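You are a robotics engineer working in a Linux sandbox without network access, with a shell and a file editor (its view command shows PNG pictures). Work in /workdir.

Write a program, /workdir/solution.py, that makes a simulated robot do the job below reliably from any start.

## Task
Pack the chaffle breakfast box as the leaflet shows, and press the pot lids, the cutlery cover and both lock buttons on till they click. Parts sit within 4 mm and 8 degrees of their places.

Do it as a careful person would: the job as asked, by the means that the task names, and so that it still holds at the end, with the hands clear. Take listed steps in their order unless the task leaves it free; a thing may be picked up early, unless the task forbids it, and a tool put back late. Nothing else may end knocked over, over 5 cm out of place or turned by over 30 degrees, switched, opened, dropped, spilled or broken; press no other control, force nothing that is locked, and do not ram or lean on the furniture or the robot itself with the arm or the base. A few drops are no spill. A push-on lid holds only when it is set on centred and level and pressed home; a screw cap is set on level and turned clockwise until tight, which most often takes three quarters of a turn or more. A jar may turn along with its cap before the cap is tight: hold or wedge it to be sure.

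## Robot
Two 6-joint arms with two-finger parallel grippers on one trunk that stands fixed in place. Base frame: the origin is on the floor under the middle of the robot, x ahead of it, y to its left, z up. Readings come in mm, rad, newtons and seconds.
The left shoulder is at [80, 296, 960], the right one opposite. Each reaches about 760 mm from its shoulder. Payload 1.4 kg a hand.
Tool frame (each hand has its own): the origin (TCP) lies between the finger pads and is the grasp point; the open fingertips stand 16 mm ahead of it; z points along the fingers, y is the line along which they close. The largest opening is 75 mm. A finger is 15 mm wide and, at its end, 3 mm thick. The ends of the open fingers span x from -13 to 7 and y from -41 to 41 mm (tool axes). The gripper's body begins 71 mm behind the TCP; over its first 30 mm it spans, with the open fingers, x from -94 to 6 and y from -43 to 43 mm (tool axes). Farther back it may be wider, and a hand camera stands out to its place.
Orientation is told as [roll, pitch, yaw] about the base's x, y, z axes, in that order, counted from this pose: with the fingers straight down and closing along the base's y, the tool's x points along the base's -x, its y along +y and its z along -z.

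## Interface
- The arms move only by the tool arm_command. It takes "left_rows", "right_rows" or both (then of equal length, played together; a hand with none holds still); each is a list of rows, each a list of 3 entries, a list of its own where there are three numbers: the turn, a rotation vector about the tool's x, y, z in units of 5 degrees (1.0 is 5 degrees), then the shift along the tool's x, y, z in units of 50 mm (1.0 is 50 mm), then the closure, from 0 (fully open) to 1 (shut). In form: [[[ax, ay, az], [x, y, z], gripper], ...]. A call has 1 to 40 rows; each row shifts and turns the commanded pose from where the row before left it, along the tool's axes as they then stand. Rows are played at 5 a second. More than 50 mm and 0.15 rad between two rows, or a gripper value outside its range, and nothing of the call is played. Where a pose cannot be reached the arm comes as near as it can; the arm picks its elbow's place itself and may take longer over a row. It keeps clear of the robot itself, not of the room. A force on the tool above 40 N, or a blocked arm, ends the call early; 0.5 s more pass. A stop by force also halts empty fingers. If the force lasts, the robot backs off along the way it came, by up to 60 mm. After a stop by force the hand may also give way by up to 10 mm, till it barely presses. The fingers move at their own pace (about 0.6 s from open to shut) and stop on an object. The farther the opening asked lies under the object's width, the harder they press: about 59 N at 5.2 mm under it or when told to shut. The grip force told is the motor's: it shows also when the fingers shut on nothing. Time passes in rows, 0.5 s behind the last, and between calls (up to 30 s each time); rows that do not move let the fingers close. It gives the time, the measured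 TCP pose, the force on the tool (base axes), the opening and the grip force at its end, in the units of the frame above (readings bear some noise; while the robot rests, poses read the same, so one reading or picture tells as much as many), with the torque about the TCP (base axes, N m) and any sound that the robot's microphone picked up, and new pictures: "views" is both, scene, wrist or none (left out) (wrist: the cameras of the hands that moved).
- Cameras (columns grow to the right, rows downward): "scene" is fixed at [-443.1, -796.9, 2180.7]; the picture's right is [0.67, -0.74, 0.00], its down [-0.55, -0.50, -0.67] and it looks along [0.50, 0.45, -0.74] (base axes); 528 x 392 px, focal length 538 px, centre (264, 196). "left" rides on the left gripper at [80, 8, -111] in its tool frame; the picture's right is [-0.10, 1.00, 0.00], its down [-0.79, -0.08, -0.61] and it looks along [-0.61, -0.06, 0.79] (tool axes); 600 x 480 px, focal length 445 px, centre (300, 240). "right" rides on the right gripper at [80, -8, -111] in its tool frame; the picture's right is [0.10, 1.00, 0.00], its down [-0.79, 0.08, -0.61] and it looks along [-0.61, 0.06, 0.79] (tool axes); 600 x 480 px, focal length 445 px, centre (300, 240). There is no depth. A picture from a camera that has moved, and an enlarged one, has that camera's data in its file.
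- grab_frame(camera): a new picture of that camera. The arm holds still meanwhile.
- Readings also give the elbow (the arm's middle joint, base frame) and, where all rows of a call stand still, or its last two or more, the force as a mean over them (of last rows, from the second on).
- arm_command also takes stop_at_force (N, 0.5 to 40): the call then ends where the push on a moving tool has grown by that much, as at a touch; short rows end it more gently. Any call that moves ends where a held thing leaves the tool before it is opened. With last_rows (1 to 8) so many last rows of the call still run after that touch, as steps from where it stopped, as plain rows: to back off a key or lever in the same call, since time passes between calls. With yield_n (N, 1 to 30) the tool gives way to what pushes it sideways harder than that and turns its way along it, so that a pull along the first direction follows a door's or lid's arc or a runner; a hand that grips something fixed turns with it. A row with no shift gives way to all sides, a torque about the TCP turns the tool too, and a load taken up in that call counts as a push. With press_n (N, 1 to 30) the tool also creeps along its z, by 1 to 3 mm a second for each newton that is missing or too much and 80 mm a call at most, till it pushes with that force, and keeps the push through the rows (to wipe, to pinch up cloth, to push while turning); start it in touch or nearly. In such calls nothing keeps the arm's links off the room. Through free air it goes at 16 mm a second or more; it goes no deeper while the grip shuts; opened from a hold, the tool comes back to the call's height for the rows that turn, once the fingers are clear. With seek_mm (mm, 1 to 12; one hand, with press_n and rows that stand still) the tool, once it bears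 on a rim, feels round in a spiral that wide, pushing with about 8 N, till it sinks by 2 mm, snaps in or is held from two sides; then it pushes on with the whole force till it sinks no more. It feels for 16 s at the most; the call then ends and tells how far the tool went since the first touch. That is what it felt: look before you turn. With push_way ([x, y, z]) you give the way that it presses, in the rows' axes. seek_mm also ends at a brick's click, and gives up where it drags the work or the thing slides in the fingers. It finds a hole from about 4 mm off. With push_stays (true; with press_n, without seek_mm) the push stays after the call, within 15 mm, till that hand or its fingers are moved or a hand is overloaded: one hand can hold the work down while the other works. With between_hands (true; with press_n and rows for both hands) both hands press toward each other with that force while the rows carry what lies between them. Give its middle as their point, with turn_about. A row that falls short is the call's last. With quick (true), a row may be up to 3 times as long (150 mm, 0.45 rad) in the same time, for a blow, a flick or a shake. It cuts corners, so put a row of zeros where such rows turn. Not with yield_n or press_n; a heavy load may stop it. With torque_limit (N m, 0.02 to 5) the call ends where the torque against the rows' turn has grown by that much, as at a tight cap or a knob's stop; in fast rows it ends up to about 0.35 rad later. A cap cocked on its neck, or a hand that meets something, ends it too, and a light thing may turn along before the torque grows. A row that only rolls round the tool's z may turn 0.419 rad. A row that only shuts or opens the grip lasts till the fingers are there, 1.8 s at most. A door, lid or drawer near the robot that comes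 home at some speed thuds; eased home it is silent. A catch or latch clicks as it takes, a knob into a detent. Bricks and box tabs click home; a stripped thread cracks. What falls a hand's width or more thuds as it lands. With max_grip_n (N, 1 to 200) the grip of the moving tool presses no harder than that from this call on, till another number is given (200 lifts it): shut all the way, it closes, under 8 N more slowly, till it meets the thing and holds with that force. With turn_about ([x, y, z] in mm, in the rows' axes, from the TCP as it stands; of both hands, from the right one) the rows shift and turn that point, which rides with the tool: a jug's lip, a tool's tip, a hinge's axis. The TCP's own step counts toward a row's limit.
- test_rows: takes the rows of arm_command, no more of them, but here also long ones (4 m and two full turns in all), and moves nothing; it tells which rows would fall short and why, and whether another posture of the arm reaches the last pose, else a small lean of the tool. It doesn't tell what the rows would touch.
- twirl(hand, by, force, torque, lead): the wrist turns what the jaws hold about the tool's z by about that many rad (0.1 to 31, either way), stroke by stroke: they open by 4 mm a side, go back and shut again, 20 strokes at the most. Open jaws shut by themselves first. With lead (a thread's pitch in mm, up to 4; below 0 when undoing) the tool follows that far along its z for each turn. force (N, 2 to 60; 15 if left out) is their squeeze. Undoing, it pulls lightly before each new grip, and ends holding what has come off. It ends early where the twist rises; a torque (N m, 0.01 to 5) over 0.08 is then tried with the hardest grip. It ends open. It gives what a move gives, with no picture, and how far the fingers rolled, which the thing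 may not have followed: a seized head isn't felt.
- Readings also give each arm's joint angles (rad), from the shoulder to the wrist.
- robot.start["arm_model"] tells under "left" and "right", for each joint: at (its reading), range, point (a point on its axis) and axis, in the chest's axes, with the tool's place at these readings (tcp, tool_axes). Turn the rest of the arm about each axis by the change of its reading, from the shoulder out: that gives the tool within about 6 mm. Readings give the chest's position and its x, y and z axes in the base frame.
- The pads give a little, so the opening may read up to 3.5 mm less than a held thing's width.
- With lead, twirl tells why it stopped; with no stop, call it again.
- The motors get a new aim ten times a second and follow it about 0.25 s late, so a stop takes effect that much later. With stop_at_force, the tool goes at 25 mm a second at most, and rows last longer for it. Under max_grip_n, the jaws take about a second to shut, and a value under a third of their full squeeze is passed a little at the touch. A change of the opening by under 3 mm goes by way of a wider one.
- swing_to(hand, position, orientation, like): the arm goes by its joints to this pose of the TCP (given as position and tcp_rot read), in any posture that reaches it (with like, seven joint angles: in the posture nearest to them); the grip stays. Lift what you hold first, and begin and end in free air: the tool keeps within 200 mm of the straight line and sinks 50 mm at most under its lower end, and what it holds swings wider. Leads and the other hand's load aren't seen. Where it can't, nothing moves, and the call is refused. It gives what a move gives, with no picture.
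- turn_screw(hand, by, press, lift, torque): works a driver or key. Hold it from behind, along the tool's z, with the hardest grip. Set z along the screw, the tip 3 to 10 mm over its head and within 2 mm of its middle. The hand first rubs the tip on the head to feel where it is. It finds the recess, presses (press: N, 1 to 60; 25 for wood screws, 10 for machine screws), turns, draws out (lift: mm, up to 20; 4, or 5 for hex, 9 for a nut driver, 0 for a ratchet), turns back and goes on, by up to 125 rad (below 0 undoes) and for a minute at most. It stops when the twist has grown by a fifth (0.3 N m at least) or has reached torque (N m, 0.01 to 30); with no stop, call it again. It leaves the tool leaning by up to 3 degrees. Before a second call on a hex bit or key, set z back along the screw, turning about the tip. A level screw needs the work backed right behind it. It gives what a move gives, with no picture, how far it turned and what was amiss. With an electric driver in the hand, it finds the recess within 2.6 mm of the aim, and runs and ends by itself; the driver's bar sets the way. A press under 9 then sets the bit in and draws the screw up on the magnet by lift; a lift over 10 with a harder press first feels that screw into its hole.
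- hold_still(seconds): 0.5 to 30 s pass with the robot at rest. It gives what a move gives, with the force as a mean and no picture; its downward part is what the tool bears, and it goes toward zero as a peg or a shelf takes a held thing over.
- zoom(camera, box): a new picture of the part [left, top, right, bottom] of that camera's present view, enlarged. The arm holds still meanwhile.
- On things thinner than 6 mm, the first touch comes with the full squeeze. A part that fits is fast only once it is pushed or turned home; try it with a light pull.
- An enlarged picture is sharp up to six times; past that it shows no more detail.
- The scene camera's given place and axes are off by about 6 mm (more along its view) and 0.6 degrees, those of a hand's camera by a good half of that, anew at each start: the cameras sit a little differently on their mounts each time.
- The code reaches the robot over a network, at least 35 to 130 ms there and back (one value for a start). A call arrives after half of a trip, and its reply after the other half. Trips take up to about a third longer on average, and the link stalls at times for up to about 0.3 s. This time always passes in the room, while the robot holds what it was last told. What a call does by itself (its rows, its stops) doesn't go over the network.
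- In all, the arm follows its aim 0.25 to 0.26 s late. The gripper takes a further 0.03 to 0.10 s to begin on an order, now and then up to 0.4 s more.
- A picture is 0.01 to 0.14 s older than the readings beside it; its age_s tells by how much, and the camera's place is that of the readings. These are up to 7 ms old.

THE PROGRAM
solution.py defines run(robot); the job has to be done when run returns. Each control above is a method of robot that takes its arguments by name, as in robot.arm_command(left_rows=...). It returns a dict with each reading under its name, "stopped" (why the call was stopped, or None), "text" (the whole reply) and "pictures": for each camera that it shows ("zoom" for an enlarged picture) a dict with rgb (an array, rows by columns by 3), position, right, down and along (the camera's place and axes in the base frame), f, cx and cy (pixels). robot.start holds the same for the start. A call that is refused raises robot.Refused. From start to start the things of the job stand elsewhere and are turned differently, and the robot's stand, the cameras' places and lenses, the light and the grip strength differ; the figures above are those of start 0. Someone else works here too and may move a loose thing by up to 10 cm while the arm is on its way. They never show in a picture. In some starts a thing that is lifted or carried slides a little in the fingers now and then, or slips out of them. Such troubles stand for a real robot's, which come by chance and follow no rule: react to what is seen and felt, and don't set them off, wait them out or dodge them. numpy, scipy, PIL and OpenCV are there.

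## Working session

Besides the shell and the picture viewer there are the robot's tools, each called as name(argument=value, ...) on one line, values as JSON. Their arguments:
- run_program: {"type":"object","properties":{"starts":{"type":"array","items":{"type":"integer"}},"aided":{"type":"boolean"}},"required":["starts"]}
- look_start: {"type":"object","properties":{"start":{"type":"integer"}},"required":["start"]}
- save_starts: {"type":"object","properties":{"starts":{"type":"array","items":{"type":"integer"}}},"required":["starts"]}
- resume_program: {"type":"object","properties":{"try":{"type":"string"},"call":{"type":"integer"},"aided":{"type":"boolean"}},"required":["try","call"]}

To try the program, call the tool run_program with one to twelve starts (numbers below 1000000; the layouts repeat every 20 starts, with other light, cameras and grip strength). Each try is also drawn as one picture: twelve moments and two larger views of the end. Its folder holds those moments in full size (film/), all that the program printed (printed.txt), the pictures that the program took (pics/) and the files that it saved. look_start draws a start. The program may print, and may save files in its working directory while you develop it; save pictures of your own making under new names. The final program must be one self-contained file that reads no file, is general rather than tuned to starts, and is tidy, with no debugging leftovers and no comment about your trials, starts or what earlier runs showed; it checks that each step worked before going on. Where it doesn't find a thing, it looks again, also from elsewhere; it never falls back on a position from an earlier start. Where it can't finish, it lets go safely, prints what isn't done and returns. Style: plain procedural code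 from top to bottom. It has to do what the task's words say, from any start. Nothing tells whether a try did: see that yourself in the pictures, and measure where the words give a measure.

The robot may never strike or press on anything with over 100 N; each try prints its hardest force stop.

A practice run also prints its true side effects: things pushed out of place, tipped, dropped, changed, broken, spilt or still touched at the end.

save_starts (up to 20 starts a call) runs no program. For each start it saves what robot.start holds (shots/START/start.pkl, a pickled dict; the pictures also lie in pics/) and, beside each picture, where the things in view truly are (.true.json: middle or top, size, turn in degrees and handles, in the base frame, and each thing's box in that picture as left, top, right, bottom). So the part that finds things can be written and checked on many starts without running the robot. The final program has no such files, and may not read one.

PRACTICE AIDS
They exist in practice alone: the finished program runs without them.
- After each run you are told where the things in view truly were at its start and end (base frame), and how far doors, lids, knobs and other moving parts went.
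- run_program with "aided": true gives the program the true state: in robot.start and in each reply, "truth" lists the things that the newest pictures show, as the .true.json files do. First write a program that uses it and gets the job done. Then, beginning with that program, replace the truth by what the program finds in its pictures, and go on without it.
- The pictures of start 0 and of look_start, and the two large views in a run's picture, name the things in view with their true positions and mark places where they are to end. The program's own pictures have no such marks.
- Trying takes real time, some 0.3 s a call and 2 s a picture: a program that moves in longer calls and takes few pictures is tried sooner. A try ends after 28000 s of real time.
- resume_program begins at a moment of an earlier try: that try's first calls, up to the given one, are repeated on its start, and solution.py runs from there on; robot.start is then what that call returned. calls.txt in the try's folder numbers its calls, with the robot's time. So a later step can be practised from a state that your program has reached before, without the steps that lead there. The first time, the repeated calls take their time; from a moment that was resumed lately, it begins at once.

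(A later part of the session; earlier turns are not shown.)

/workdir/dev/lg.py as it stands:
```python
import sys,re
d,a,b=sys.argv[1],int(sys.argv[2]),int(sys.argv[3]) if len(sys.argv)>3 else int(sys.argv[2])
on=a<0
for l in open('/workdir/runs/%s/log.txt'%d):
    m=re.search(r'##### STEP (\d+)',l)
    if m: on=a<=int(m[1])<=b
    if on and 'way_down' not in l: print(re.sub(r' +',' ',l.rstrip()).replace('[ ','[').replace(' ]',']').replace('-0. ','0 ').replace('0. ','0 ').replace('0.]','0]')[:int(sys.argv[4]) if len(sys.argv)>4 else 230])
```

run_program(starts=[27,29,31,33,36,38,23])

```text
start 27: the program ran to its end; ended at 1092 s after 825 calls; force stops 0; side effects: none; picture: runs/022_start27/film.png
truly, at the start (base frame, mm): breakfast box middle [564.0, -3.0, 778.0], turned -88.0 degrees; long divider middle [631.0, 238.0, 775.0], turned -65.0 degrees; short divider middle [602.0, 225.0, 775.0], turned -65.0 degrees; short divider middle [573.0, 211.0, 775.0], turned -65.0 degrees; ice pack middle [716.0, 284.0, 766.0], turned 117.0 degrees; chaffle half middle [333.0, 170.0, 763.0], turned -95.0 degrees; chaffle half middle [346.0, 308.0, 763.0], turned -109.0 degrees; chaffle half middle [466.0, 391.0, 772.0], turned 110.0 degrees; chaffle half middle [529.0, 431.0, 763.0], turned -82.0 degrees; sausage link middle [397.0, 465.0, 759.0], turned -3.0 degrees; sausage link middle [692.0, 484.0, 750.0], turned -10.0 degrees; syrup pot middle [407.0, 12.0, 759.0], turned -124.0 degrees; cream cheese pot middle [462.0, -184.0, 759.0], turned -87.0 degrees; breakfast box lid middle [598.0, -300.0, 748.0], turned -90.0 degrees; travel fork middle [389.0, -342.0, 744.0], turned -90.0 degrees; travel spoon middle [326.0, -350.0, 744.0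], turned -93.0 degrees
truly, at the end (base frame, mm): breakfast box middle [426.0, -4.0, 778.0], turned -89.0 degrees; breakfast box lid middle [425.0, -4.0, 810.0], turned -88.0 degrees; travel fork middle [437.0, -3.0, 811.0], turned -88.0 degrees; travel spoon middle [413.0, -4.0, 811.0], turned -88.0 degrees; cutlery cover middle [425.0, -4.0, 816.0], turned -88.0 degrees; lock button middle [429.0, -127.0, 815.0], turned 58.0 degrees; lock button middle [423.0, 119.0, 815.0], turned 63.0 degrees; toast rack middle [448.0, 240.0, 751.0], turned -90.0 degrees
ended, setbacks 5 failed [(5, 'the fingers did not shut on the ice pack')]

start 29: the program ran to its end; ended at 977 s after 769 calls; force stops 0; side effects: none; picture: runs/022_start29/film.png
truly, at the start (base frame, mm): breakfast box middle [521.0, -342.0, 778.0], turned -89.0 degrees; long divider middle [659.0, -118.0, 775.0], turned -113.0 degrees; short divider middle [630.0, -106.0, 775.0], turned -113.0 degrees; short divider middle [600.0, -93.0, 775.0], turned -113.0 degrees; ice pack middle [564.0, 21.0, 766.0], turned -165.0 degrees; chaffle half middle [289.0, -204.0, 763.0], turned 109.0 degrees; chaffle half middle [523.0, -132.0, 763.0], turned 106.0 degrees; chaffle half middle [665.0, 96.0, 763.0], turned 49.0 degrees; chaffle half middle [445.0, 144.0, 763.0], turned 156.0 degrees; sausage link middle [359.0, 81.0, 759.0], turned 80.0 degrees; sausage link middle [473.0, 12.0, 750.0], turned 114.0 degrees; syrup pot middle [359.0, -381.0, 759.0], turned -24.0 degrees; cream cheese pot middle [282.0, 26.0, 759.0], turned -179.0 degrees; breakfast box lid middle [544.0, -680.0, 748.0], turned -92.0 degrees; travel fork middle [349.0, -684.0, 744.0], turned -88.0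 degrees; travel spoon middle [303.0, -700.0, 744.0], turned -90.0 degrees
truly, at the end (base frame, mm): breakfast box middle [491.0, -323.0, 778.0], turned -90.0 degrees; breakfast box lid middle [492.0, -324.0, 810.0], turned -90.0 degrees; travel spoon middle [480.0, -323.0, 811.0], turned -89.0 degrees; cutlery cover middle [492.0, -324.0, 816.0], turned -90.0 degrees; lock button middle [492.0, -446.0, 815.0], turned -7.0 degrees; lock button middle [491.0, -200.0, 815.0], turned -124.0 degrees; linen caddy middle [503.0, 410.0, 771.0], turned -90.0 degrees; toast rack middle [398.0, -110.0, 751.0], turned -90.0 degrees
ended, setbacks 0 failed []

start 31: the program ran to its end; ended at 1322 s after 1105 calls; force stops 0; side effects: none; picture: runs/022_start31/film.png
truly, at the start (base frame, mm): breakfast box middle [539.0, 62.0, 778.0], turned -95.0 degrees; long divider middle [581.0, 308.0, 775.0], turned -90.0 degrees; short divider middle [549.0, 308.0, 775.0], turned -90.0 degrees; short divider middle [517.0, 307.0, 775.0], turned -90.0 degrees; ice pack middle [679.0, 436.0, 766.0], turned -39.0 degrees; chaffle half middle [527.0, 435.0, 763.0], turned -120.0 degrees; chaffle half middle [294.0, 404.0, 763.0], turned -56.0 degrees; chaffle half middle [430.0, 416.0, 772.0], turned -78.0 degrees; chaffle half middle [273.0, 133.0, 763.0], turned 72.0 degrees; sausage link middle [334.0, 483.0, 756.0], turned 177.0 degrees; sausage link middle [519.0, 532.0, 750.0], turned 1.0 degrees; syrup pot middle [282.0, 247.0, 759.0], turned -79.0 degrees; cream cheese pot middle [379.0, 174.0, 759.0], turned 62.0 degrees; breakfast box lid middle [549.0, -263.0, 748.0], turned -90.0 degrees; travel fork middle [362.0, -275.0, 744.0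], turned -90.0 degrees; travel spoon middle [400.0, -38.0, 744.0], turned 96.0 degrees
truly, at the end (base frame, mm): breakfast box middle [426.0, -5.0, 778.0], turned -95.0 degrees; long divider middle [425.0, -5.0, 771.0], turned 175.0 degrees; short divider middle [479.0, 46.0, 771.0], turned 86.0 degrees; short divider middle [416.0, -60.0, 771.0], turned -96.0 degrees; chaffle half middle [374.0, 56.0, 767.0], turned 84.0 degrees; chaffle half middle [457.0, 47.0, 767.0], turned -95.0 degrees; chaffle half middle [400.0, 53.0, 767.0], turned -95.0 degrees; chaffle half middle [430.0, 50.0, 767.0], turned 85.0 degrees; sausage link middle [361.0, -54.0, 754.0], turned -96.0 degrees; sausage link middle [395.0, -58.0, 754.0], turned -96.0 degrees; cream cheese pot middle [456.0, -90.0, 763.0], turned 53.0 degrees; breakfast box lid middle [554.0, -265.0, 748.0], turned -80.0 degrees; travel fork middle [362.0, -275.0, 744.0], turned -90.0 degrees; travel spoon middle [377.0, -406.0, 744.0], turned 0.0 degrees; pot lid middle [456.0, -90.0, 781.0], turned -158.0 degrees; pot lid middle [462.0, -37.0, 781.0], turned -152.0 degrees
ended, setbacks 11 failed [(5, 'the fingers did not shut on the ice pack'), (14, 'the lid does not go in')]

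start 33: the program ran to its end; ended at 426 s after 292 calls; force stops 0; side effects: none; picture: runs/022_start33/film.png
truly, at the start (base frame, mm): breakfast box middle [536.0, -92.0, 778.0], turned -94.0 degrees; long divider middle [735.0, 120.0, 775.0], turned -102.0 degrees; short divider middle [704.0, 127.0, 775.0], turned -102.0 degrees; short divider middle [673.0, 134.0, 775.0], turned -102.0 degrees; ice pack middle [677.0, 285.0, 766.0], turned 178.0 degrees; chaffle half middle [566.0, 296.0, 763.0], turned 139.0 degrees; chaffle half middle [421.0, 160.0, 770.0], turned -98.0 degrees; chaffle half middle [383.0, 389.0, 768.0], turned -88.0 degrees; chaffle half middle [485.0, 151.0, 770.0], turned -98.0 degrees; sausage link middle [451.0, 283.0, 756.0], turned 150.0 degrees; sausage link middle [287.0, 225.0, 750.0], turned -90.0 degrees; syrup pot middle [298.0, -20.0, 759.0], turned -150.0 degrees; cream cheese pot middle [400.0, -40.0, 759.0], turned 100.0 degrees; breakfast box lid middle [548.0, -400.0, 748.0], turned -90.0 degrees; travel fork middle [343.0, -384.0, 744.0], turned -94.0 degrees; travel spoon middle [287.0, -374.0, 744.0], turned -83.0 degrees
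truly, at the end (base frame, mm): breakfast box middle [358.0, -123.0, 778.0], turned -94.0 degrees; long divider middle [353.0, 142.0, 753.0], turned -88.0 degrees; short divider middle [653.0, 121.0, 775.0], turned -69.0 degrees; short divider middle [623.0, 119.0, 775.0], turned -69.0 degrees; ice pack middle [677.0, 285.0, 766.0], turned 178.0 degrees; chaffle half middle [566.0, 296.0, 763.0], turned 139.0 degrees; chaffle half middle [421.0, 160.0, 770.0], turned -98.0 degrees; chaffle half middle [485.0, 151.0, 770.0], turned -98.0 degrees; sausage link middle [287.0, 225.0, 750.0], turned -90.0 degrees; syrup pot middle [487.0, 365.0, 759.0], turned -87.0 degrees; cream cheese pot middle [311.0, 82.0, 759.0], turned 69.0 degrees; breakfast box lid middle [548.0, -400.0, 748.0], turned -90.0 degrees; travel fork middle [343.0, -384.0, 744.0], turned -94.0 degrees; travel spoon middle [287.0, -374.0, 744.0], turned -83.0 degrees; pot lid middle [400.0, 40.0, 745.0], turned 1.0 degrees; pot lid middle [315.0, -509.0, 745.0], turned -175.0 degrees
ended, setbacks 5 failed [(0, 'the left arm stopped: out of reach')]

start 36: the program ran to its end; ended at 1325 s after 1030 calls; force stops 0; side effects: none; picture: runs/022_start36/film.png
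truly, at the start (base frame, mm): breakfast box middle [570.0, -109.0, 778.0], turned -89.0 degrees; long divider middle [682.0, 179.0, 775.0], turned -107.0 degrees; short divider middle [651.0, 189.0, 775.0], turned -107.0 degrees; short divider middle [621.0, 198.0, 775.0], turned -107.0 degrees; ice pack middle [735.0, 339.0, 766.0], turned 58.0 degrees; chaffle half middle [341.0, 348.0, 763.0], turned 33.0 degrees; chaffle half middle [461.0, -10.0, 763.0], turned -89.0 degrees; chaffle half middle [541.0, 175.0, 763.0], turned 98.0 degrees; chaffle half middle [633.0, 325.0, 763.0], turned 80.0 degrees; sausage link middle [379.0, 273.0, 755.0], turned 23.0 degrees; sausage link middle [540.0, 297.0, 750.0], turned -111.0 degrees; syrup pot middle [436.0, -113.0, 759.0], turned -159.0 degrees; cream cheese pot middle [346.0, 15.0, 759.0], turned -150.0 degrees; breakfast box lid middle [598.0, -400.0, 748.0], turned -90.0 degrees; travel fork middle [398.0, -465.0, 744.0], turned -89.0 degrees; travel spoon middle [342.0, -459.0, 744.0], turned -101.0 degrees
truly, at the end (base frame, mm): breakfast box middle [418.0, -74.0, 778.0], turned -90.0 degrees; breakfast box lid middle [419.0, -74.0, 810.0], turned -90.0 degrees; travel fork middle [430.0, -74.0, 811.0], turned -90.0 degrees; travel spoon middle [407.0, -73.0, 811.0], turned -90.0 degrees; cutlery cover middle [419.0, -74.0, 816.0], turned -90.0 degrees; lock button middle [418.0, -197.0, 815.0], turned 9.0 degrees; lock button middle [419.0, 49.0, 815.0], turned 103.0 degrees; linen caddy middle [553.0, 660.0, 771.0], turned -90.0 degrees; toast rack middle [448.0, 140.0, 751.0], turned -90.0 degrees
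ended, setbacks 5 failed []

start 38: the program ran to its end; ended at 226 s after 151 calls; force stops 0; side effects: none; picture: runs/022_start38/film.png
truly, at the start (base frame, mm): breakfast box middle [541.0, -83.0, 778.0], turned -91.0 degrees; long divider middle [620.0, 165.0, 775.0], turned -86.0 degrees; short divider middle [589.0, 163.0, 775.0], turned -86.0 degrees; short divider middle [557.0, 161.0, 775.0], turned -86.0 degrees; ice pack middle [673.0, 367.0, 766.0], turned 126.0 degrees; chaffle half middle [459.0, 128.0, 769.0], turned -134.0 degrees; chaffle half middle [632.0, 283.0, 763.0], turned 6.0 degrees; chaffle half middle [752.0, 120.0, 763.0], turned 172.0 degrees; chaffle half middle [298.0, 282.0, 763.0], turned 104.0 degrees; sausage link middle [526.0, 353.0, 750.0], turned -117.0 degrees; sausage link middle [387.0, 379.0, 757.0], turned -39.0 degrees; syrup pot middle [353.0, -294.0, 759.0], turned -101.0 degrees; cream cheese pot middle [329.0, -149.0, 759.0], turned 103.0 degrees; breakfast box lid middle [548.0, -400.0, 748.0], turned -90.0 degrees; travel fork middle [345.0, -483.0, 744.0], turned -88.0 degrees; travel spoon middle [295.0, -501.0, 744.0], turned -91.0 degrees
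truly, at the end (base frame, mm): breakfast box middle [521.0, 7.0, 778.0], turned -96.0 degrees; long divider middle [630.0, 176.0, 775.0], turned -89.0 degrees; short divider middle [598.0, 175.0, 775.0], turned -89.0 degrees; short divider middle [566.0, 174.0, 775.0], turned -89.0 degrees; ice pack middle [673.0, 367.0, 766.0], turned 126.0 degrees; chaffle half middle [463.0, 148.0, 769.0], turned -142.0 degrees; chaffle half middle [632.0, 283.0, 763.0], turned 6.0 degrees; chaffle half middle [752.0, 120.0, 763.0], turned 172.0 degrees; chaffle half middle [298.0, 282.0, 763.0], turned 104.0 degrees; sausage link middle [526.0, 353.0, 750.0], turned -117.0 degrees; sausage link middle [387.0, 379.0, 757.0], turned -39.0 degrees; syrup pot middle [353.0, -294.0, 759.0], turned -101.0 degrees; cream cheese pot middle [312.0, -358.0, 759.0], turned 70.0 degrees; breakfast box lid middle [548.0, -400.0, 748.0], turned -90.0 degrees; travel fork middle [345.0, -483.0, 744.0], turned -88.0 degrees; travel spoon middle [295.0, -501.0, 744.0], turned -91.0 degrees
ended, setbacks 5 failed [(0, 'the fingers met something beside the pot lid')]

start 23: the program ran to its end; ended at 1612 s after 1256 calls; force stops 0; side effects: none; picture: runs/022_start23/film.png
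truly, at the start (base frame, mm): breakfast box middle [556.0, -47.0, 778.0], turned -89.0 degrees; long divider middle [636.0, 183.0, 775.0], turned -103.0 degrees; short divider middle [605.0, 190.0, 775.0], turned -103.0 degrees; short divider middle [574.0, 197.0, 775.0], turned -103.0 degrees; ice pack middle [790.0, 368.0, 766.0], turned 100.0 degrees; chaffle half middle [499.0, 344.0, 763.0], turned 91.0 degrees; chaffle half middle [364.0, 101.0, 763.0], turned 10.0 degrees; chaffle half middle [403.0, 443.0, 763.0], turned -21.0 degrees; chaffle half middle [361.0, 357.0, 769.0], turned 173.0 degrees; sausage link middle [343.0, 296.0, 750.0], turned -7.0 degrees; sausage link middle [545.0, 420.0, 750.0], turned 102.0 degrees; syrup pot middle [362.0, -127.0, 759.0], turned 49.0 degrees; cream cheese pot middle [370.0, 42.0, 759.0], turned 81.0 degrees; breakfast box lid middle [598.0, -350.0, 748.0], turned -90.0 degrees; travel fork middle [399.0, -430.0, 744.0], turned -94.0 degrees; travel spoon middle [331.0, -376.0, 744.0], turned -92.0 degrees
truly, at the end (base frame, mm): breakfast box middle [426.0, -70.0, 778.0], turned -90.0 degrees; long divider middle [425.0, -70.0, 771.0], turned 0.0 degrees; short divider middle [474.0, -14.0, 771.0], turned -90.0 degrees; short divider middle [421.0, -125.0, 771.0], turned 90.0 degrees; ice pack middle [491.0, -13.0, 779.0], turned 91.0 degrees; chaffle half middle [368.0, -14.0, 767.0], turned 90.0 degrees; chaffle half middle [424.0, -15.0, 767.0], turned -90.0 degrees; chaffle half middle [397.0, -14.0, 767.0], turned -90.0 degrees; chaffle half middle [451.0, -14.0, 767.0], turned 90.0 degrees; sausage link middle [365.0, -124.0, 754.0], turned 89.0 degrees; sausage link middle [399.0, -124.0, 754.0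], turned 89.0 degrees; syrup pot middle [464.0, -98.0, 763.0], turned -91.0 degrees; breakfast box lid middle [603.0, -160.0, 748.0], turned -100.0 degrees; travel fork middle [399.0, -430.0, 744.0], turned -94.0 degrees; travel spoon middle [331.0, -376.0, 744.0], turned -92.0 degrees; pot lid middle [464.0, -151.0, 781.0], turned 138.0 degrees
time up at 14 [(5, 'the fingers did not shut on the ice pack'), (14, 'the lid does not go in')]
```

```bash
cd /workdir; for s in 27 29 31 33 36 38 23; do echo "== $s"; grep -E "!!!|GIVING|TIME" runs/022_start$s/log.txt | cut -c1-170; grep CHECKPOINT runs/022_start$s/log.txt | tail -1; done
```

```text
== 27
 475.2 c352 p83 recover !!! the ice pack sits askew [27.5, 23.7]
 501.6 c366 p84 recover !!! the fingers did not shut on the ice pack [50.4, 23.7]
 517.7 c377 p85 recover !!! the fingers did not shut on the ice pack [51.8, 23.7]
 533.9 c388 p86 recover !!! the fingers did not shut on the ice pack [46.8, 23.7]
 550.2 c399 p87 recover !!! the fingers did not shut on the ice pack [51.8, 23.7]
 565.5 c409 p88 GIVING UP STEP 5 the fingers did not shut on the ice pack
1082.0 c821 p162 === CHECKPOINT step 20 call 821 cpu 134 rss 336 00:41
== 29
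 968.9 c765 p153 === CHECKPOINT step 20 call 765 cpu 113 rss 344 00:39
== 31
 464.5 c345 p81 recover !!! the ice pack sits askew [28.4, 23.8]
 472.9 c349 p82 recover !!! the ice pack has shifted [31.0, 23.8]
 486.9 c357 p83 recover !!! the fingers met something beside the ice pack [47.7, 23.8]
 505.9 c371 p84 recover !!! the fingers did not shut on the ice pack [49.0, 23.8]
 529.0 c385 p85 recover !!! the fingers did not shut on the ice pack [52.5, 23.8]
 546.2 c397 p86 GIVING UP STEP 5 the fingers did not shut on the ice pack
 813.3 c592 p123 recover !!! the right arm stopped: out of reach [42.7, 64.7]
 975.7 c732 p145 recover !!! the lid does not go in [49.3, 49.7]
1051.7 c811 p157 recover !!! the lid does not go in [49.3, 49.7]
1112.4 c874 p169 recover !!! the lid does not go in [49.3, 49.7]
1171.6 c943 p181 recover !!! the lid does not go in [49.3, 49.7]
1233.1 c1014 p193 recover !!! the lid does not go in [49.3, 49.7]
1300.4 c1090 p205 GIVING UP STEP 14 the lid does not go in
 886.1 c642 p131 === CHECKPOINT step 14 call 642 cpu 100 rss 357 00:35
== 33
 390.6 c267 p69 recover !!! the left arm stopped: out of reach [2.1, 21.7]
 392.9 c269 p69 recover !!! the left arm stopped: out of reach [2.1, 21.7]
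 395.0 c271 p69 recover !!! the left arm stopped: out of reach [2.1, 21.7]
 397.1 c273 p69 recover !!! the left arm stopped: out of reach [2.1, 21.7]
 399.5 c275 p69 recover !!! the left arm stopped: out of reach [2.1, 21.7]
 401.7 c277 p69 GIVING UP STEP 0 the left arm stopped: out of reach
 118.8 c75 p34 === CHECKPOINT step 0 call 75 cpu 24 rss 259 00:12
== 36
 359.0 c269 p67 recover !!! the short divider is not where it was [31.8, 21.8]
 814.5 c619 p137 recover !!! the chaffle has slid in the fingers [12.4, 16.5]
 849.6 c648 p140 recover !!! something is in the way of the chaffle [12.4, 16.5]
1088.9 c847 p174 recover !!! the button is not where it was [16.3, 35.7]
1170.4 c914 p188 recover !!! the box is not where it was [16.3, 18.5]
1316.4 c1026 p211 === CHECKPOINT step 20 call 1026 cpu 166 rss 511 00:49
== 38
 158.0 c104 p39 recover !!! the fingers met something beside the pot lid [74.9, 60.4]
 169.9 c112 p40 recover !!! the fingers met something beside the pot lid [74.9, 65.8]
 182.0 c120 p41 recover !!! the fingers met something beside the pot lid [74.9, 61.9]
 193.7 c128 p42 recover !!! the fingers met something beside the pot lid [74.9, 59.0]
 205.3 c136 p43 recover !!! the fingers met something beside the pot lid [74.9, 63.4]
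 216.1 c143 p44 GIVING UP STEP 0 the fingers met something beside the pot lid
 117.2 c77 p35 === CHECKPOINT step 0 call 77 cpu 23 rss 266 00:12
== 23
 268.4 c177 p51 recover !!! the box is not where it was [30.6, 35.6]
 323.1 c210 p59 recover !!! the long divider is not where it was [30.6, 28.0]
 415.5 c272 p73 recover !!! the short divider is not where it was [6.2, 16.8]
 505.3 c334 p87 recover !!! the short divider is not where it was [6.2, 22.2]
 527.7 c348 p93 recover !!! the short divider is not where it was [32.3, 22.2]
 759.2 c510 p126 recover !!! the ice pack sits askew [38.4, 28.5]
 787.1 c524 p127 recover !!! the fingers did not shut on the ice pack [38.4, 51.3]
 805.5 c537 p128 recover !!! the fingers did not shut on the ice pack [38.4, 52.2]
 830.8 c552 p129 recover !!! the fingers did not shut on the ice pack [52.1, 52.2]
 853.7 c564 p130 recover !!! the fingers did not shut on the ice pack [52.1, 47.0]
 870.1 c575 p131 GIVING UP STEP 5 the fingers did not shut on the ice pack
1290.1 c899 p189 recover !!! the lid does not go in [16.3, 2.5]
1355.7 c973 p201 recover !!! the lid does not go in [16.3, 2.5]
1418.0 c1039 p213 recover !!! the lid does not go in [16.3, 2.5]
1482.5 c1112 p225 recover !!! the lid does not go in [16.3, 2.5]
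1551.3 c1190 p237 recover !!! the lid does not go in [16.3, 2.5]
1603.0 c1250 p249 GIVING UP STEP 14 the lid does not go in
1609.6 c1254 p249 recover !!! the right arm stopped: stopped in row 7 (right hand): the held thing left the tool; the commanded pose is now the measured one [29.4, 0.0]
1611.9 c1256 p249 TIME UP 14
1205.2 c820 p175 === CHECKPOINT step 14 call 820 cpu 142 rss 428 00:42
```

View /workdir/runs/022_start29/film.png

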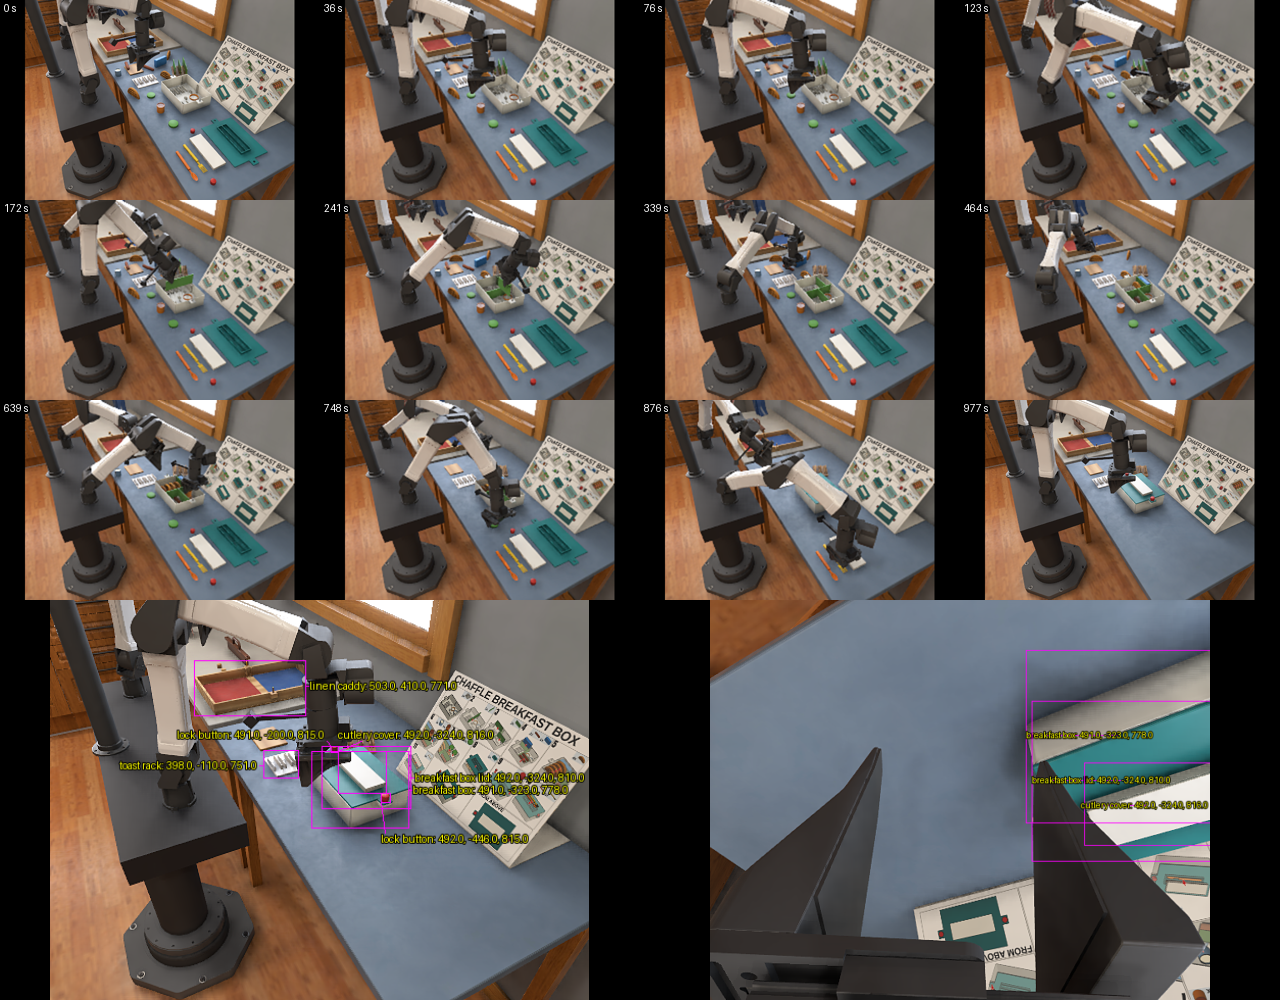

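```bash
cd /workdir; python3 dev/lg.py 022_start27 5 5 200 | head -40; echo; python3 dev/lg.py 022_start31 5 5 200 | head -24; echo; python3 dev/lg.py 022_start23 5 5 200 | head -40; echo;  python3 dev/lg.py 022_start29 5 5 200; python3 dev/lg.py 022_start36 5 5 200
```

```text
 434.4 c316 p77 ##### STEP 5 ice pack
 434.4 c316 p77 grab left ice pack [719. 286. 766.] mark 5.16 which 0 span 34 UNSOUND lean62 roll1 at [-18. 0 46.] slant [1. 0 19.]
 438.7 c319 p78 observe ice pack s0.97 d[0.3 -0.3 -0.2 0.2 -0.1 -0.4] warp [-0.4 0.2 -0.4 0.1 0.1 -0]
 443.1 c323 p78 lower -> [10.1 0] left -1.05 F [4. 1. -0] xy [0 -0.2]
 447.8 c326 p78 grab -> opening 24.30
 450.9 c330 p79 set_down left ice pack [494. 53. 743.] drop 25.20 lean62 roll0
 458.2 c334 p81 observe box s0.72 d[0 -0.8 0 0 0 -0.1] ice pack s0.86 d[3.8 -0.2 0.5 -0.1 -0.9 -0.5] warp [-0.4 -0.5 -0.4 0.1 0 0]
 464.8 c341 p81 settle -> [-0.4 0 1.4]
 469.5 c347 p81 lower -> [56. 51. 44.5 38.1 31.6 25.2] left 25.18 F [-3. 0 -0] xy [-0.7 0.2]
 475.2 c352 p83 observe box s0.80 d[0.8 0.3 0 0 0 0.1] ice pack s0.75 d[-1. 3.6 0 0.3 0.1 -1.2] warp [-0.6 0.1 0.2 0.1 -0.1 -0]
 475.2 c352 p83 seat_error -> ice pack [3.2 1.7 0] 1.34
 475.2 c352 p83 recover !!! the ice pack sits askew [27.5, 23.7]
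 475.2 c352 p83 grab left ice pack [497. 54. 770] mark 6.31 which 0 span 24 lean11 roll0 at [14. 0 56.] slant [0 0 0]
 487.3 c356 p84 observe box s0.78 d[0.3 0.2 0 0 0 -0] ice pack s0.82 d[1.6 -3. -0.2 0 0 0.8] warp [-0.2 0.1 0.6 0 0 0]
 491.3 c360 p84 settle -> [0.9 -1. 2.2]
 492.7 c361 p84 lower -> [0] left 0.77 F [-8. 3. 2.] xy [0.6 -1.4]
 501.6 c366 p84 recover !!! the fingers did not shut on the ice pack [50.4, 23.7]
 502.9 c367 p84 grab left ice pack [494. 52. 770] mark 11.34 which 0 span 24 lean20 roll0 at [3. 0 55.] slant [0 0 0]
 506.2 c370 p85 observe box s0.83 d[-0.6 0.4 0 0 0 0] ice pack s0.90 d[-0.8 0.4 0 0 0 -0.4] warp [-0.1 0.1 0.6 -0.1 0.1 -0.1]
 510.4 c374 p85 lower -> [7.6 0] left -1.32 F [6. -1. -1.] xy [-0.3 0.1]
 517.7 c377 p85 recover !!! the fingers did not shut on the ice pack [51.8, 23.7]
 519.0 c378 p85 grab left ice pack [494. 53. 770] mark 9.90 which 0 span 24 lean27 roll0 at [6. 0 56.] slant [0 0 0]
 521.8 c381 p86 observe box s0.84 d[0 0 0 0 0 -0.1] ice pack s0.87 d[0.3 -0.4 -0.2 0 0 0.2] warp [-0.2 0 0.4 -0.1 -0.1 -0]
 526.3 c385 p86 lower -> [7. 0] left 1.64 F [1. 0 1.] xy [1.1 -0.5]
 533.9 c388 p86 recover !!! the fingers did not shut on the ice pack [46.8, 23.7]
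 535.3 c389 p86 grab left ice pack [494. 53. 769.] mark 9.19 which 0 span 24 lean16 roll0 at [15. 0 55.] slant [0 0 0]
 538.4 c392 p87 observe box s0.83 d[-0.2 0.1 0 0 0 -0.1] ice pack s0.85 d[0 0 0 0 0 -0.7] warp [0 0 0.2 0 0 -0]
 542.8 c396 p87 lower -> [7.5 0] left -0.75 F [-8. 2. 1.] xy [-0.6 -0.3]
 550.2 c399 p87 recover !!! the fingers did not shut on the ice pack [51.8, 23.7]
 551.4 c400 p87 grab left ice pack [495. 53. 769.] mark 11.66 which 0 span 24 lean19 roll0 at [1. 0 54.] slant [0 0 0]
 554.6 c403 p88 observe box s0.83 d[-0.2 0.1 0 0 0 0.1] ice pack s0.95 d[-0.4 -0.4 -0.2 0 0 0] warp [-0.1 0 0.4 -0.1 0 -0]
 558.1 c406 p88 lower -> [8.3 0] left 1.01 F [5. -2. -1.] xy [2.1 -0.1]
 565.5 c409 p88 GIVING UP STEP 5 the fingers did not shut on the ice pack
 573.3 c415 p88 === CHECKPOINT step 6 call 415 cpu 75 rss 336 00:26

 423.9 c310 p75 ##### STEP 5 ice pack
 423.9 c310 p75 grab left ice pack [673. 429. 766.] mark 9.34 which 0 span 24 lean59 roll0 at [-6. 0 48.] slant [0 0 0]
 429.6 c313 p76 observe ice pack s0.93 d[1.6 -1.2 -0.1 0 0 -0.2] warp [-0.2 0.1 -0.3 0 0 -0]
 435.6 c319 p76 lower -> [9.2 0] left -2.57 F [-5. -2. 2.] xy [0.2 -0.1]
 438.4 c322 p76 grab -> opening 23.30
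 440.0 c324 p77 set_down left ice pack [485. 39. 743.] drop 26.00 lean59 roll0
 448.0 c328 p79 observe box s0.83 d[0.7 0.3 0 -0.1 0 -0.4] ice pack s0.89 d[-1.8 -0.2 0.1 0.1 0.2 0.8] warp [-0.2 0.3 -0.6 -0.1 0.2 0.2]
 458.8 c340 p79 lower -> [56. 51. 44.8 38.5 32.2 26.] left 25.68 F [0 0 -0] xy [-0.3 -0.2]
 464.5 c345 p81 observe box s0.83 d[-0.4 0 0.1 0 0 0.2] ice pack s0.43 d[-0.5 3.6 0.2 0.1 0 -2.5] warp [0.5 -0.1 0.1 0 0 -0]
 464.5 c345 p81 seat_error -> ice pack [3.8 -0.5 0.1] 2.76
 464.5 c345 p81 recover !!! the ice pack sits askew [28.4, 23.8]
 464.5 c345 p81 grab left ice pack [489. 38. 770] mark 6.71 which 0 span 24 lean15 roll0 at [-24. 0 53.] slant [0 0 0]
 472.9 c349 p82 observe box s0.78 d[0.1 0.1 0 0 0 -0.1] ice pack s0.58 d[-1.9 -4.2 -0.2 -0.2 0 1.3] warp [0.1 0 0.2 0.1 -0.1 -0]
 472.9 c349 p82 recover !!! the ice pack has shifted [31.0, 23.8]
 472.9 c349 p82 grab left ice pack [485. 40 770] mark 8.80 which 0 span 24 lean13 roll0 at [-3. 0 54.] slant [0 0 0]
 481.3 c352 p83 observe box s0.77 d[0.2 1.7 0.1 0 0 0.2] ice pack s0.60 d[-1.6 3. 0.1 0.1 0 1.6] warp [-0.3 0.5 0.9 0 0 0]
 485.9 c356 p83 settle -> [0.6 -1.7 1.9]
 486.9 c357 p83 lower -> [7.5 0] left 15.55 F [-2. -1. 3.] xy [4.1 -2.5]
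 486.9 c357 p83 recover !!! the fingers met something beside the ice pack [47.7, 23.8]
 488.1 c358 p83 grab left ice pack [488. 41. 770] mark 9.61 which 0 span 24 lean15 roll0 at [-2. 0 55.] slant [0 0 0]
 491.6 c361 p84 observe box s0.80 d[0.4 0.7 0.1 0 0 0.2] ice pack s0.59 d[0.1 0.8 -0.1 0 0 1.6] warp [-0.3 0.2 0.8 0.1 0 0.1]
 495.0 c364 p84 settle -> [0.7 -0.6 1.9]
 496.8 c366 p84 lower -> [7.5 0] left -0.20 F [-7. 2. 0] xy [0.4 -0.5]
 499.3 c369 p84 settle -> [2.7 -0.4 2.1]

 690.1 c459 p118 ##### STEP 5 ice pack
 690.1 c459 p118 grab left ice pack [784. 370 767.] mark -1.31 which 0 span 53 UNSOUND lean63 roll39 at [3. 0 35.] slant [-41. 0 32.]
 696.1 c462 p119 observe ice pack s1.00 d[-4.1 -0.6 -0.5 -0.1 0.1 -2.] warp [-0.5 0.8 -0.7 0 0.1 0]
 704.9 c470 p119 lower -> [40.4 26.9 13.5 0] left 2.84 F [0 0 1.] xy [1.2 0.3]
 707.5 c473 p119 settle -> [1. 1. 1.8]
 711.9 c474 p119 grab -> opening 23.50
 715.7 c478 p120 in_hand True slid [-3.9 0.2 14. -0.6 11.5 -0.3]
 715.7 c478 p120 hand_over left ice pack [319. 98. 861.] [-25. 0 55.] mark 5.37
 725.1 c483 p122 observe ice pack s0.86 d[0.8 0.3 -0.3 0 -0.4 -0.6] warp [-0.1 -0.3 -0.2 0.1 0 0]
 730.1 c486 p122 settle -> [-0.3 -0.5 1.7]
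 737.2 c490 p122 set_down right ice pack [484. -12. 744.] drop 25.24 lean44 roll0
 743.4 c494 p124 in_hand True slid [-3.4 -0.3 2.2 0.8 2.4 0.8]
 743.4 c494 p124 observe box s0.87 d[1.2 0.5 0 0 0 0.2] ice pack s0.95 d[0.3 -0.3 0.4 0 0.4 0] warp [-0.2 -0.6 -0.3 0 0.1 -0.1]
 748.8 c499 p124 settle -> [0.7 -0.4 -0.8]
 753.9 c505 p124 lower -> [56. 51. 44.6 38.1 31.7 25.2] left 24.81 F [-6. 0 1.] xy [-1.8 -1.1]
 759.2 c510 p126 observe box s0.84 d[-0.2 -0.5 0 0 0 -0.2] ice pack s0.68 d[4.9 -1.5 -0.1 -0.4 0 1.4] warp [-0.7 -1.2 0.7 0 -0.1 -0]
 759.2 c510 p126 seat_error -> ice pack [1.6 4.9 -0.2] 1.66
 759.2 c510 p126 recover !!! the ice pack sits askew [38.4, 28.5]
 764.6 c511 p126 grab right ice pack [486. -8. 770] mark 9.57 which 0 span 24 lean23 roll0 at [3. 0 51.] slant [0 0 0]
 772.2 c514 p127 observe box s0.80 d[-0.2 -0.3 0 0 0 0.1] ice pack s0.47 d[1.4 3.8 -0.1 0.1 0 -1.6] warp [0 -0.1 -0.1 0 0 0]
 776.5 c518 p127 settle -> [0 1.3 2.9]
 778.7 c520 p127 lower -> [9.6 0] left 2.19 F [0 0 1.] xy [0.4 0.7]
 787.1 c524 p127 recover !!! the fingers did not shut on the ice pack [38.4, 51.3]
 788.4 c525 p127 grab right ice pack [482. -6. 770] mark 10.34 which 0 span 24 lean16 roll0 at [0 0 53.] slant [0 0 0]
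 791.5 c528 p128 observe box s0.79 d[-0.2 -0.1 0 0 0 0.1] ice pack s0.68 d[-0.2 -1.5 -0.1 0 0 0.5] warp [0.1 0 0.1 0 0 0]
 797.9 c534 p128 lower -> [8.7 0] left 2.15 F [8. 5. 0] xy [1.7 0.6]
 798.8 c535 p128 settle -> [-0.1 -0.2 -1.6]
 805.5 c537 p128 recover !!! the fingers did not shut on the ice pack [38.4, 52.2]
 806.7 c538 p128 grab left ice pack [483. -6. 770] mark 7.74 which 0 span 24 lean30 roll0 at [8. 0 52.] slant [0 0 0]
 816.0 c542 p129 observe box s0.76 d[-0.9 -0.1 0 0 0 -0.1] ice pack s0.76 d[-2.1 -0.5 0.5 0 0 0.2] warp [-0.6 0 -0.6 0.1 -0.2 -0.1]
 820.3 c546 p129 settle -> [-2.1 0.3 -3.3]
 822.4 c548 p129 lower -> [9.6 0] left 0.86 F [1. -1. 1.] xy [0.6 -0.1]
 830.8 c552 p129 recover !!! the fingers did not shut on the ice pack [52.1, 52.2]
 832.0 c553 p129 grab right ice pack [483. -8. 770] mark 11.09 which 0 span 24 lean15 roll0 at [-12. 0 53.] slant [0 0 0]
 841.5 c557 p130 observe box s0.86 d[1.2 0.9 0 0 0 -0.3] ice pack s0.64 d[-0.2 -2.2 0 0 0 -0.6] warp [-0.3 0.3 0.2 0 0 0]
 846.2 c561 p130 lower -> [8.5 0] left 0.39 F [1. -1. 1.] xy [0.2 0.8]
 853.7 c564 p130 recover !!! the fingers did not shut on the ice pack [52.1, 47.0]
 855.0 c565 p130 grab right ice pack [485. -9. 770] mark 10.66 which 0 span 24 lean19 roll0 at [-7. 0 54.] slant [0 0 0]
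 858.1 c568 p131 observe box s0.80 d[0.4 0.9 0 0 0 -0.1] ice pack s0.62 d[0.3 -0.3 0.1 -0.1 0 -0.6] warp [0.1 0.3 0.7 0 -0.1 0]
 862.5 c572 p131 lower -> [8. 0] left 0.28 F [4. 2. 1.] xy [1. 0.7]

 365.6 c274 p70 ##### STEP 5 ice pack
 365.6 c274 p70 grab right ice pack [561. 20 766.] mark 7.52 which 0 span 24 lean26 roll0 at [-10 0 53.] slant [0 0 0]
 374.5 c278 p71 observe ice pack s0.98 d[1.2 -0.1 -0.3 0 0.1 0.6] warp [-0.2 0 -0.7 0 -0.1 0]
 378.6 c282 p71 lower -> [9. 0] left -3.76 F [1. 2. 0] xy [-1.1 -1.5]
 381.1 c285 p71 settle -> [1. 0.9 3.3]
 382.6 c286 p71 grab -> opening 23.50
 384.2 c288 p72 set_down right ice pack [552. -268. 743.] drop 22.31 lean27 roll0
 393.2 c292 p74 observe box s0.83 d[-0.5 1.4 0 0 0 0.2] ice pack s0.86 d[0.3 0 0.1 -0.1 -0.1 0.5] warp [0.6 0.6 -0.4 -0.1 0 -0]
 398.4 c298 p74 settle -> [0.1 0 -1.]
 403.2 c304 p74 lower -> [56. 51. 43.8 36.7 29.5 22.3] left 21.11 F [3. 0 0] xy [1.1 -0.9]
 410.3 c309 p76 observe box s0.81 d[-0.6 -0.1 -0.1 0 0 -0.4] ice pack s0.82 d[-0.5 -1.1 -0.6 0 0 -0.1] warp [-0.1 -0.5 -0.5 0 0.1 0]
 410.3 c309 p76 seat_error -> ice pack [0.8 -0.6 -0.5] 0.31
 412.0 c310 p76 === CHECKPOINT step 6 call 310 cpu 53 rss 344 00:22
 539.8 c398 p97 ##### STEP 5 ice pack
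 539.8 c398 p97 grab left ice pack [727. 334. 766.] mark 5.37 which 0 span 33 UNSOUND lean53 roll5 at [7. 0 47.] slant [6. 0 -21.]
 546.2 c401 p98 observe ice pack s1.00 d[0.1 1.6 -0.1 0 0 0.3] warp [-0.3 0.1 -0.3 0 0 0]
 551.1 c406 p98 lower -> [11.4 0] left 3.55 F [9. -2. -0] xy [2.1 0.1]
 553.8 c409 p98 settle -> [-1.5 -0.3 -2.]
 557.0 c410 p98 grab -> opening 24.00
 560.6 c414 p99 hand_over left ice pack [373. -89. 854.] [-43. 0 48.] mark 3.50
 572.2 c419 p101 observe ice pack s0.90 d[2.4 -0.1 1.2 0.3 -0.3 -0.1] warp [-0.2 -0.1 -0.1 0 0 -0]
 586.5 c428 p101 set_down right ice pack [474. -24. 743.] drop 26.00 lean58 roll0
 592.9 c432 p103 observe box s0.76 d[-0.3 0.7 0 -0.1 0 0.3] ice pack s0.88 d[2.7 -0.1 -0.4 -0.8 -0.4 0.2] warp [0.1 -0.2 -0.2 0.1 0 -0.1]
 603.1 c444 p103 lower -> [56. 51. 44.8 38.5 32.2 26.] left 24.47 F [2. 0 -0] xy [-0.4 -0.1]
 607.3 c449 p105 observe box s0.83 d[0 -0.7 0 0 0 -0.1] ice pack s0.74 d[-1.1 -1.1 -1.2 0 -0.4 0.8] warp [0.1 0.1 -0.3 0 0.1 -0.4]
 607.3 c449 p105 seat_error -> ice pack [1.6 -1.3 -1.1] 0.98
 609.0 c450 p105 === CHECKPOINT step 6 call 450 cpu 83 rss 365 00:28
```

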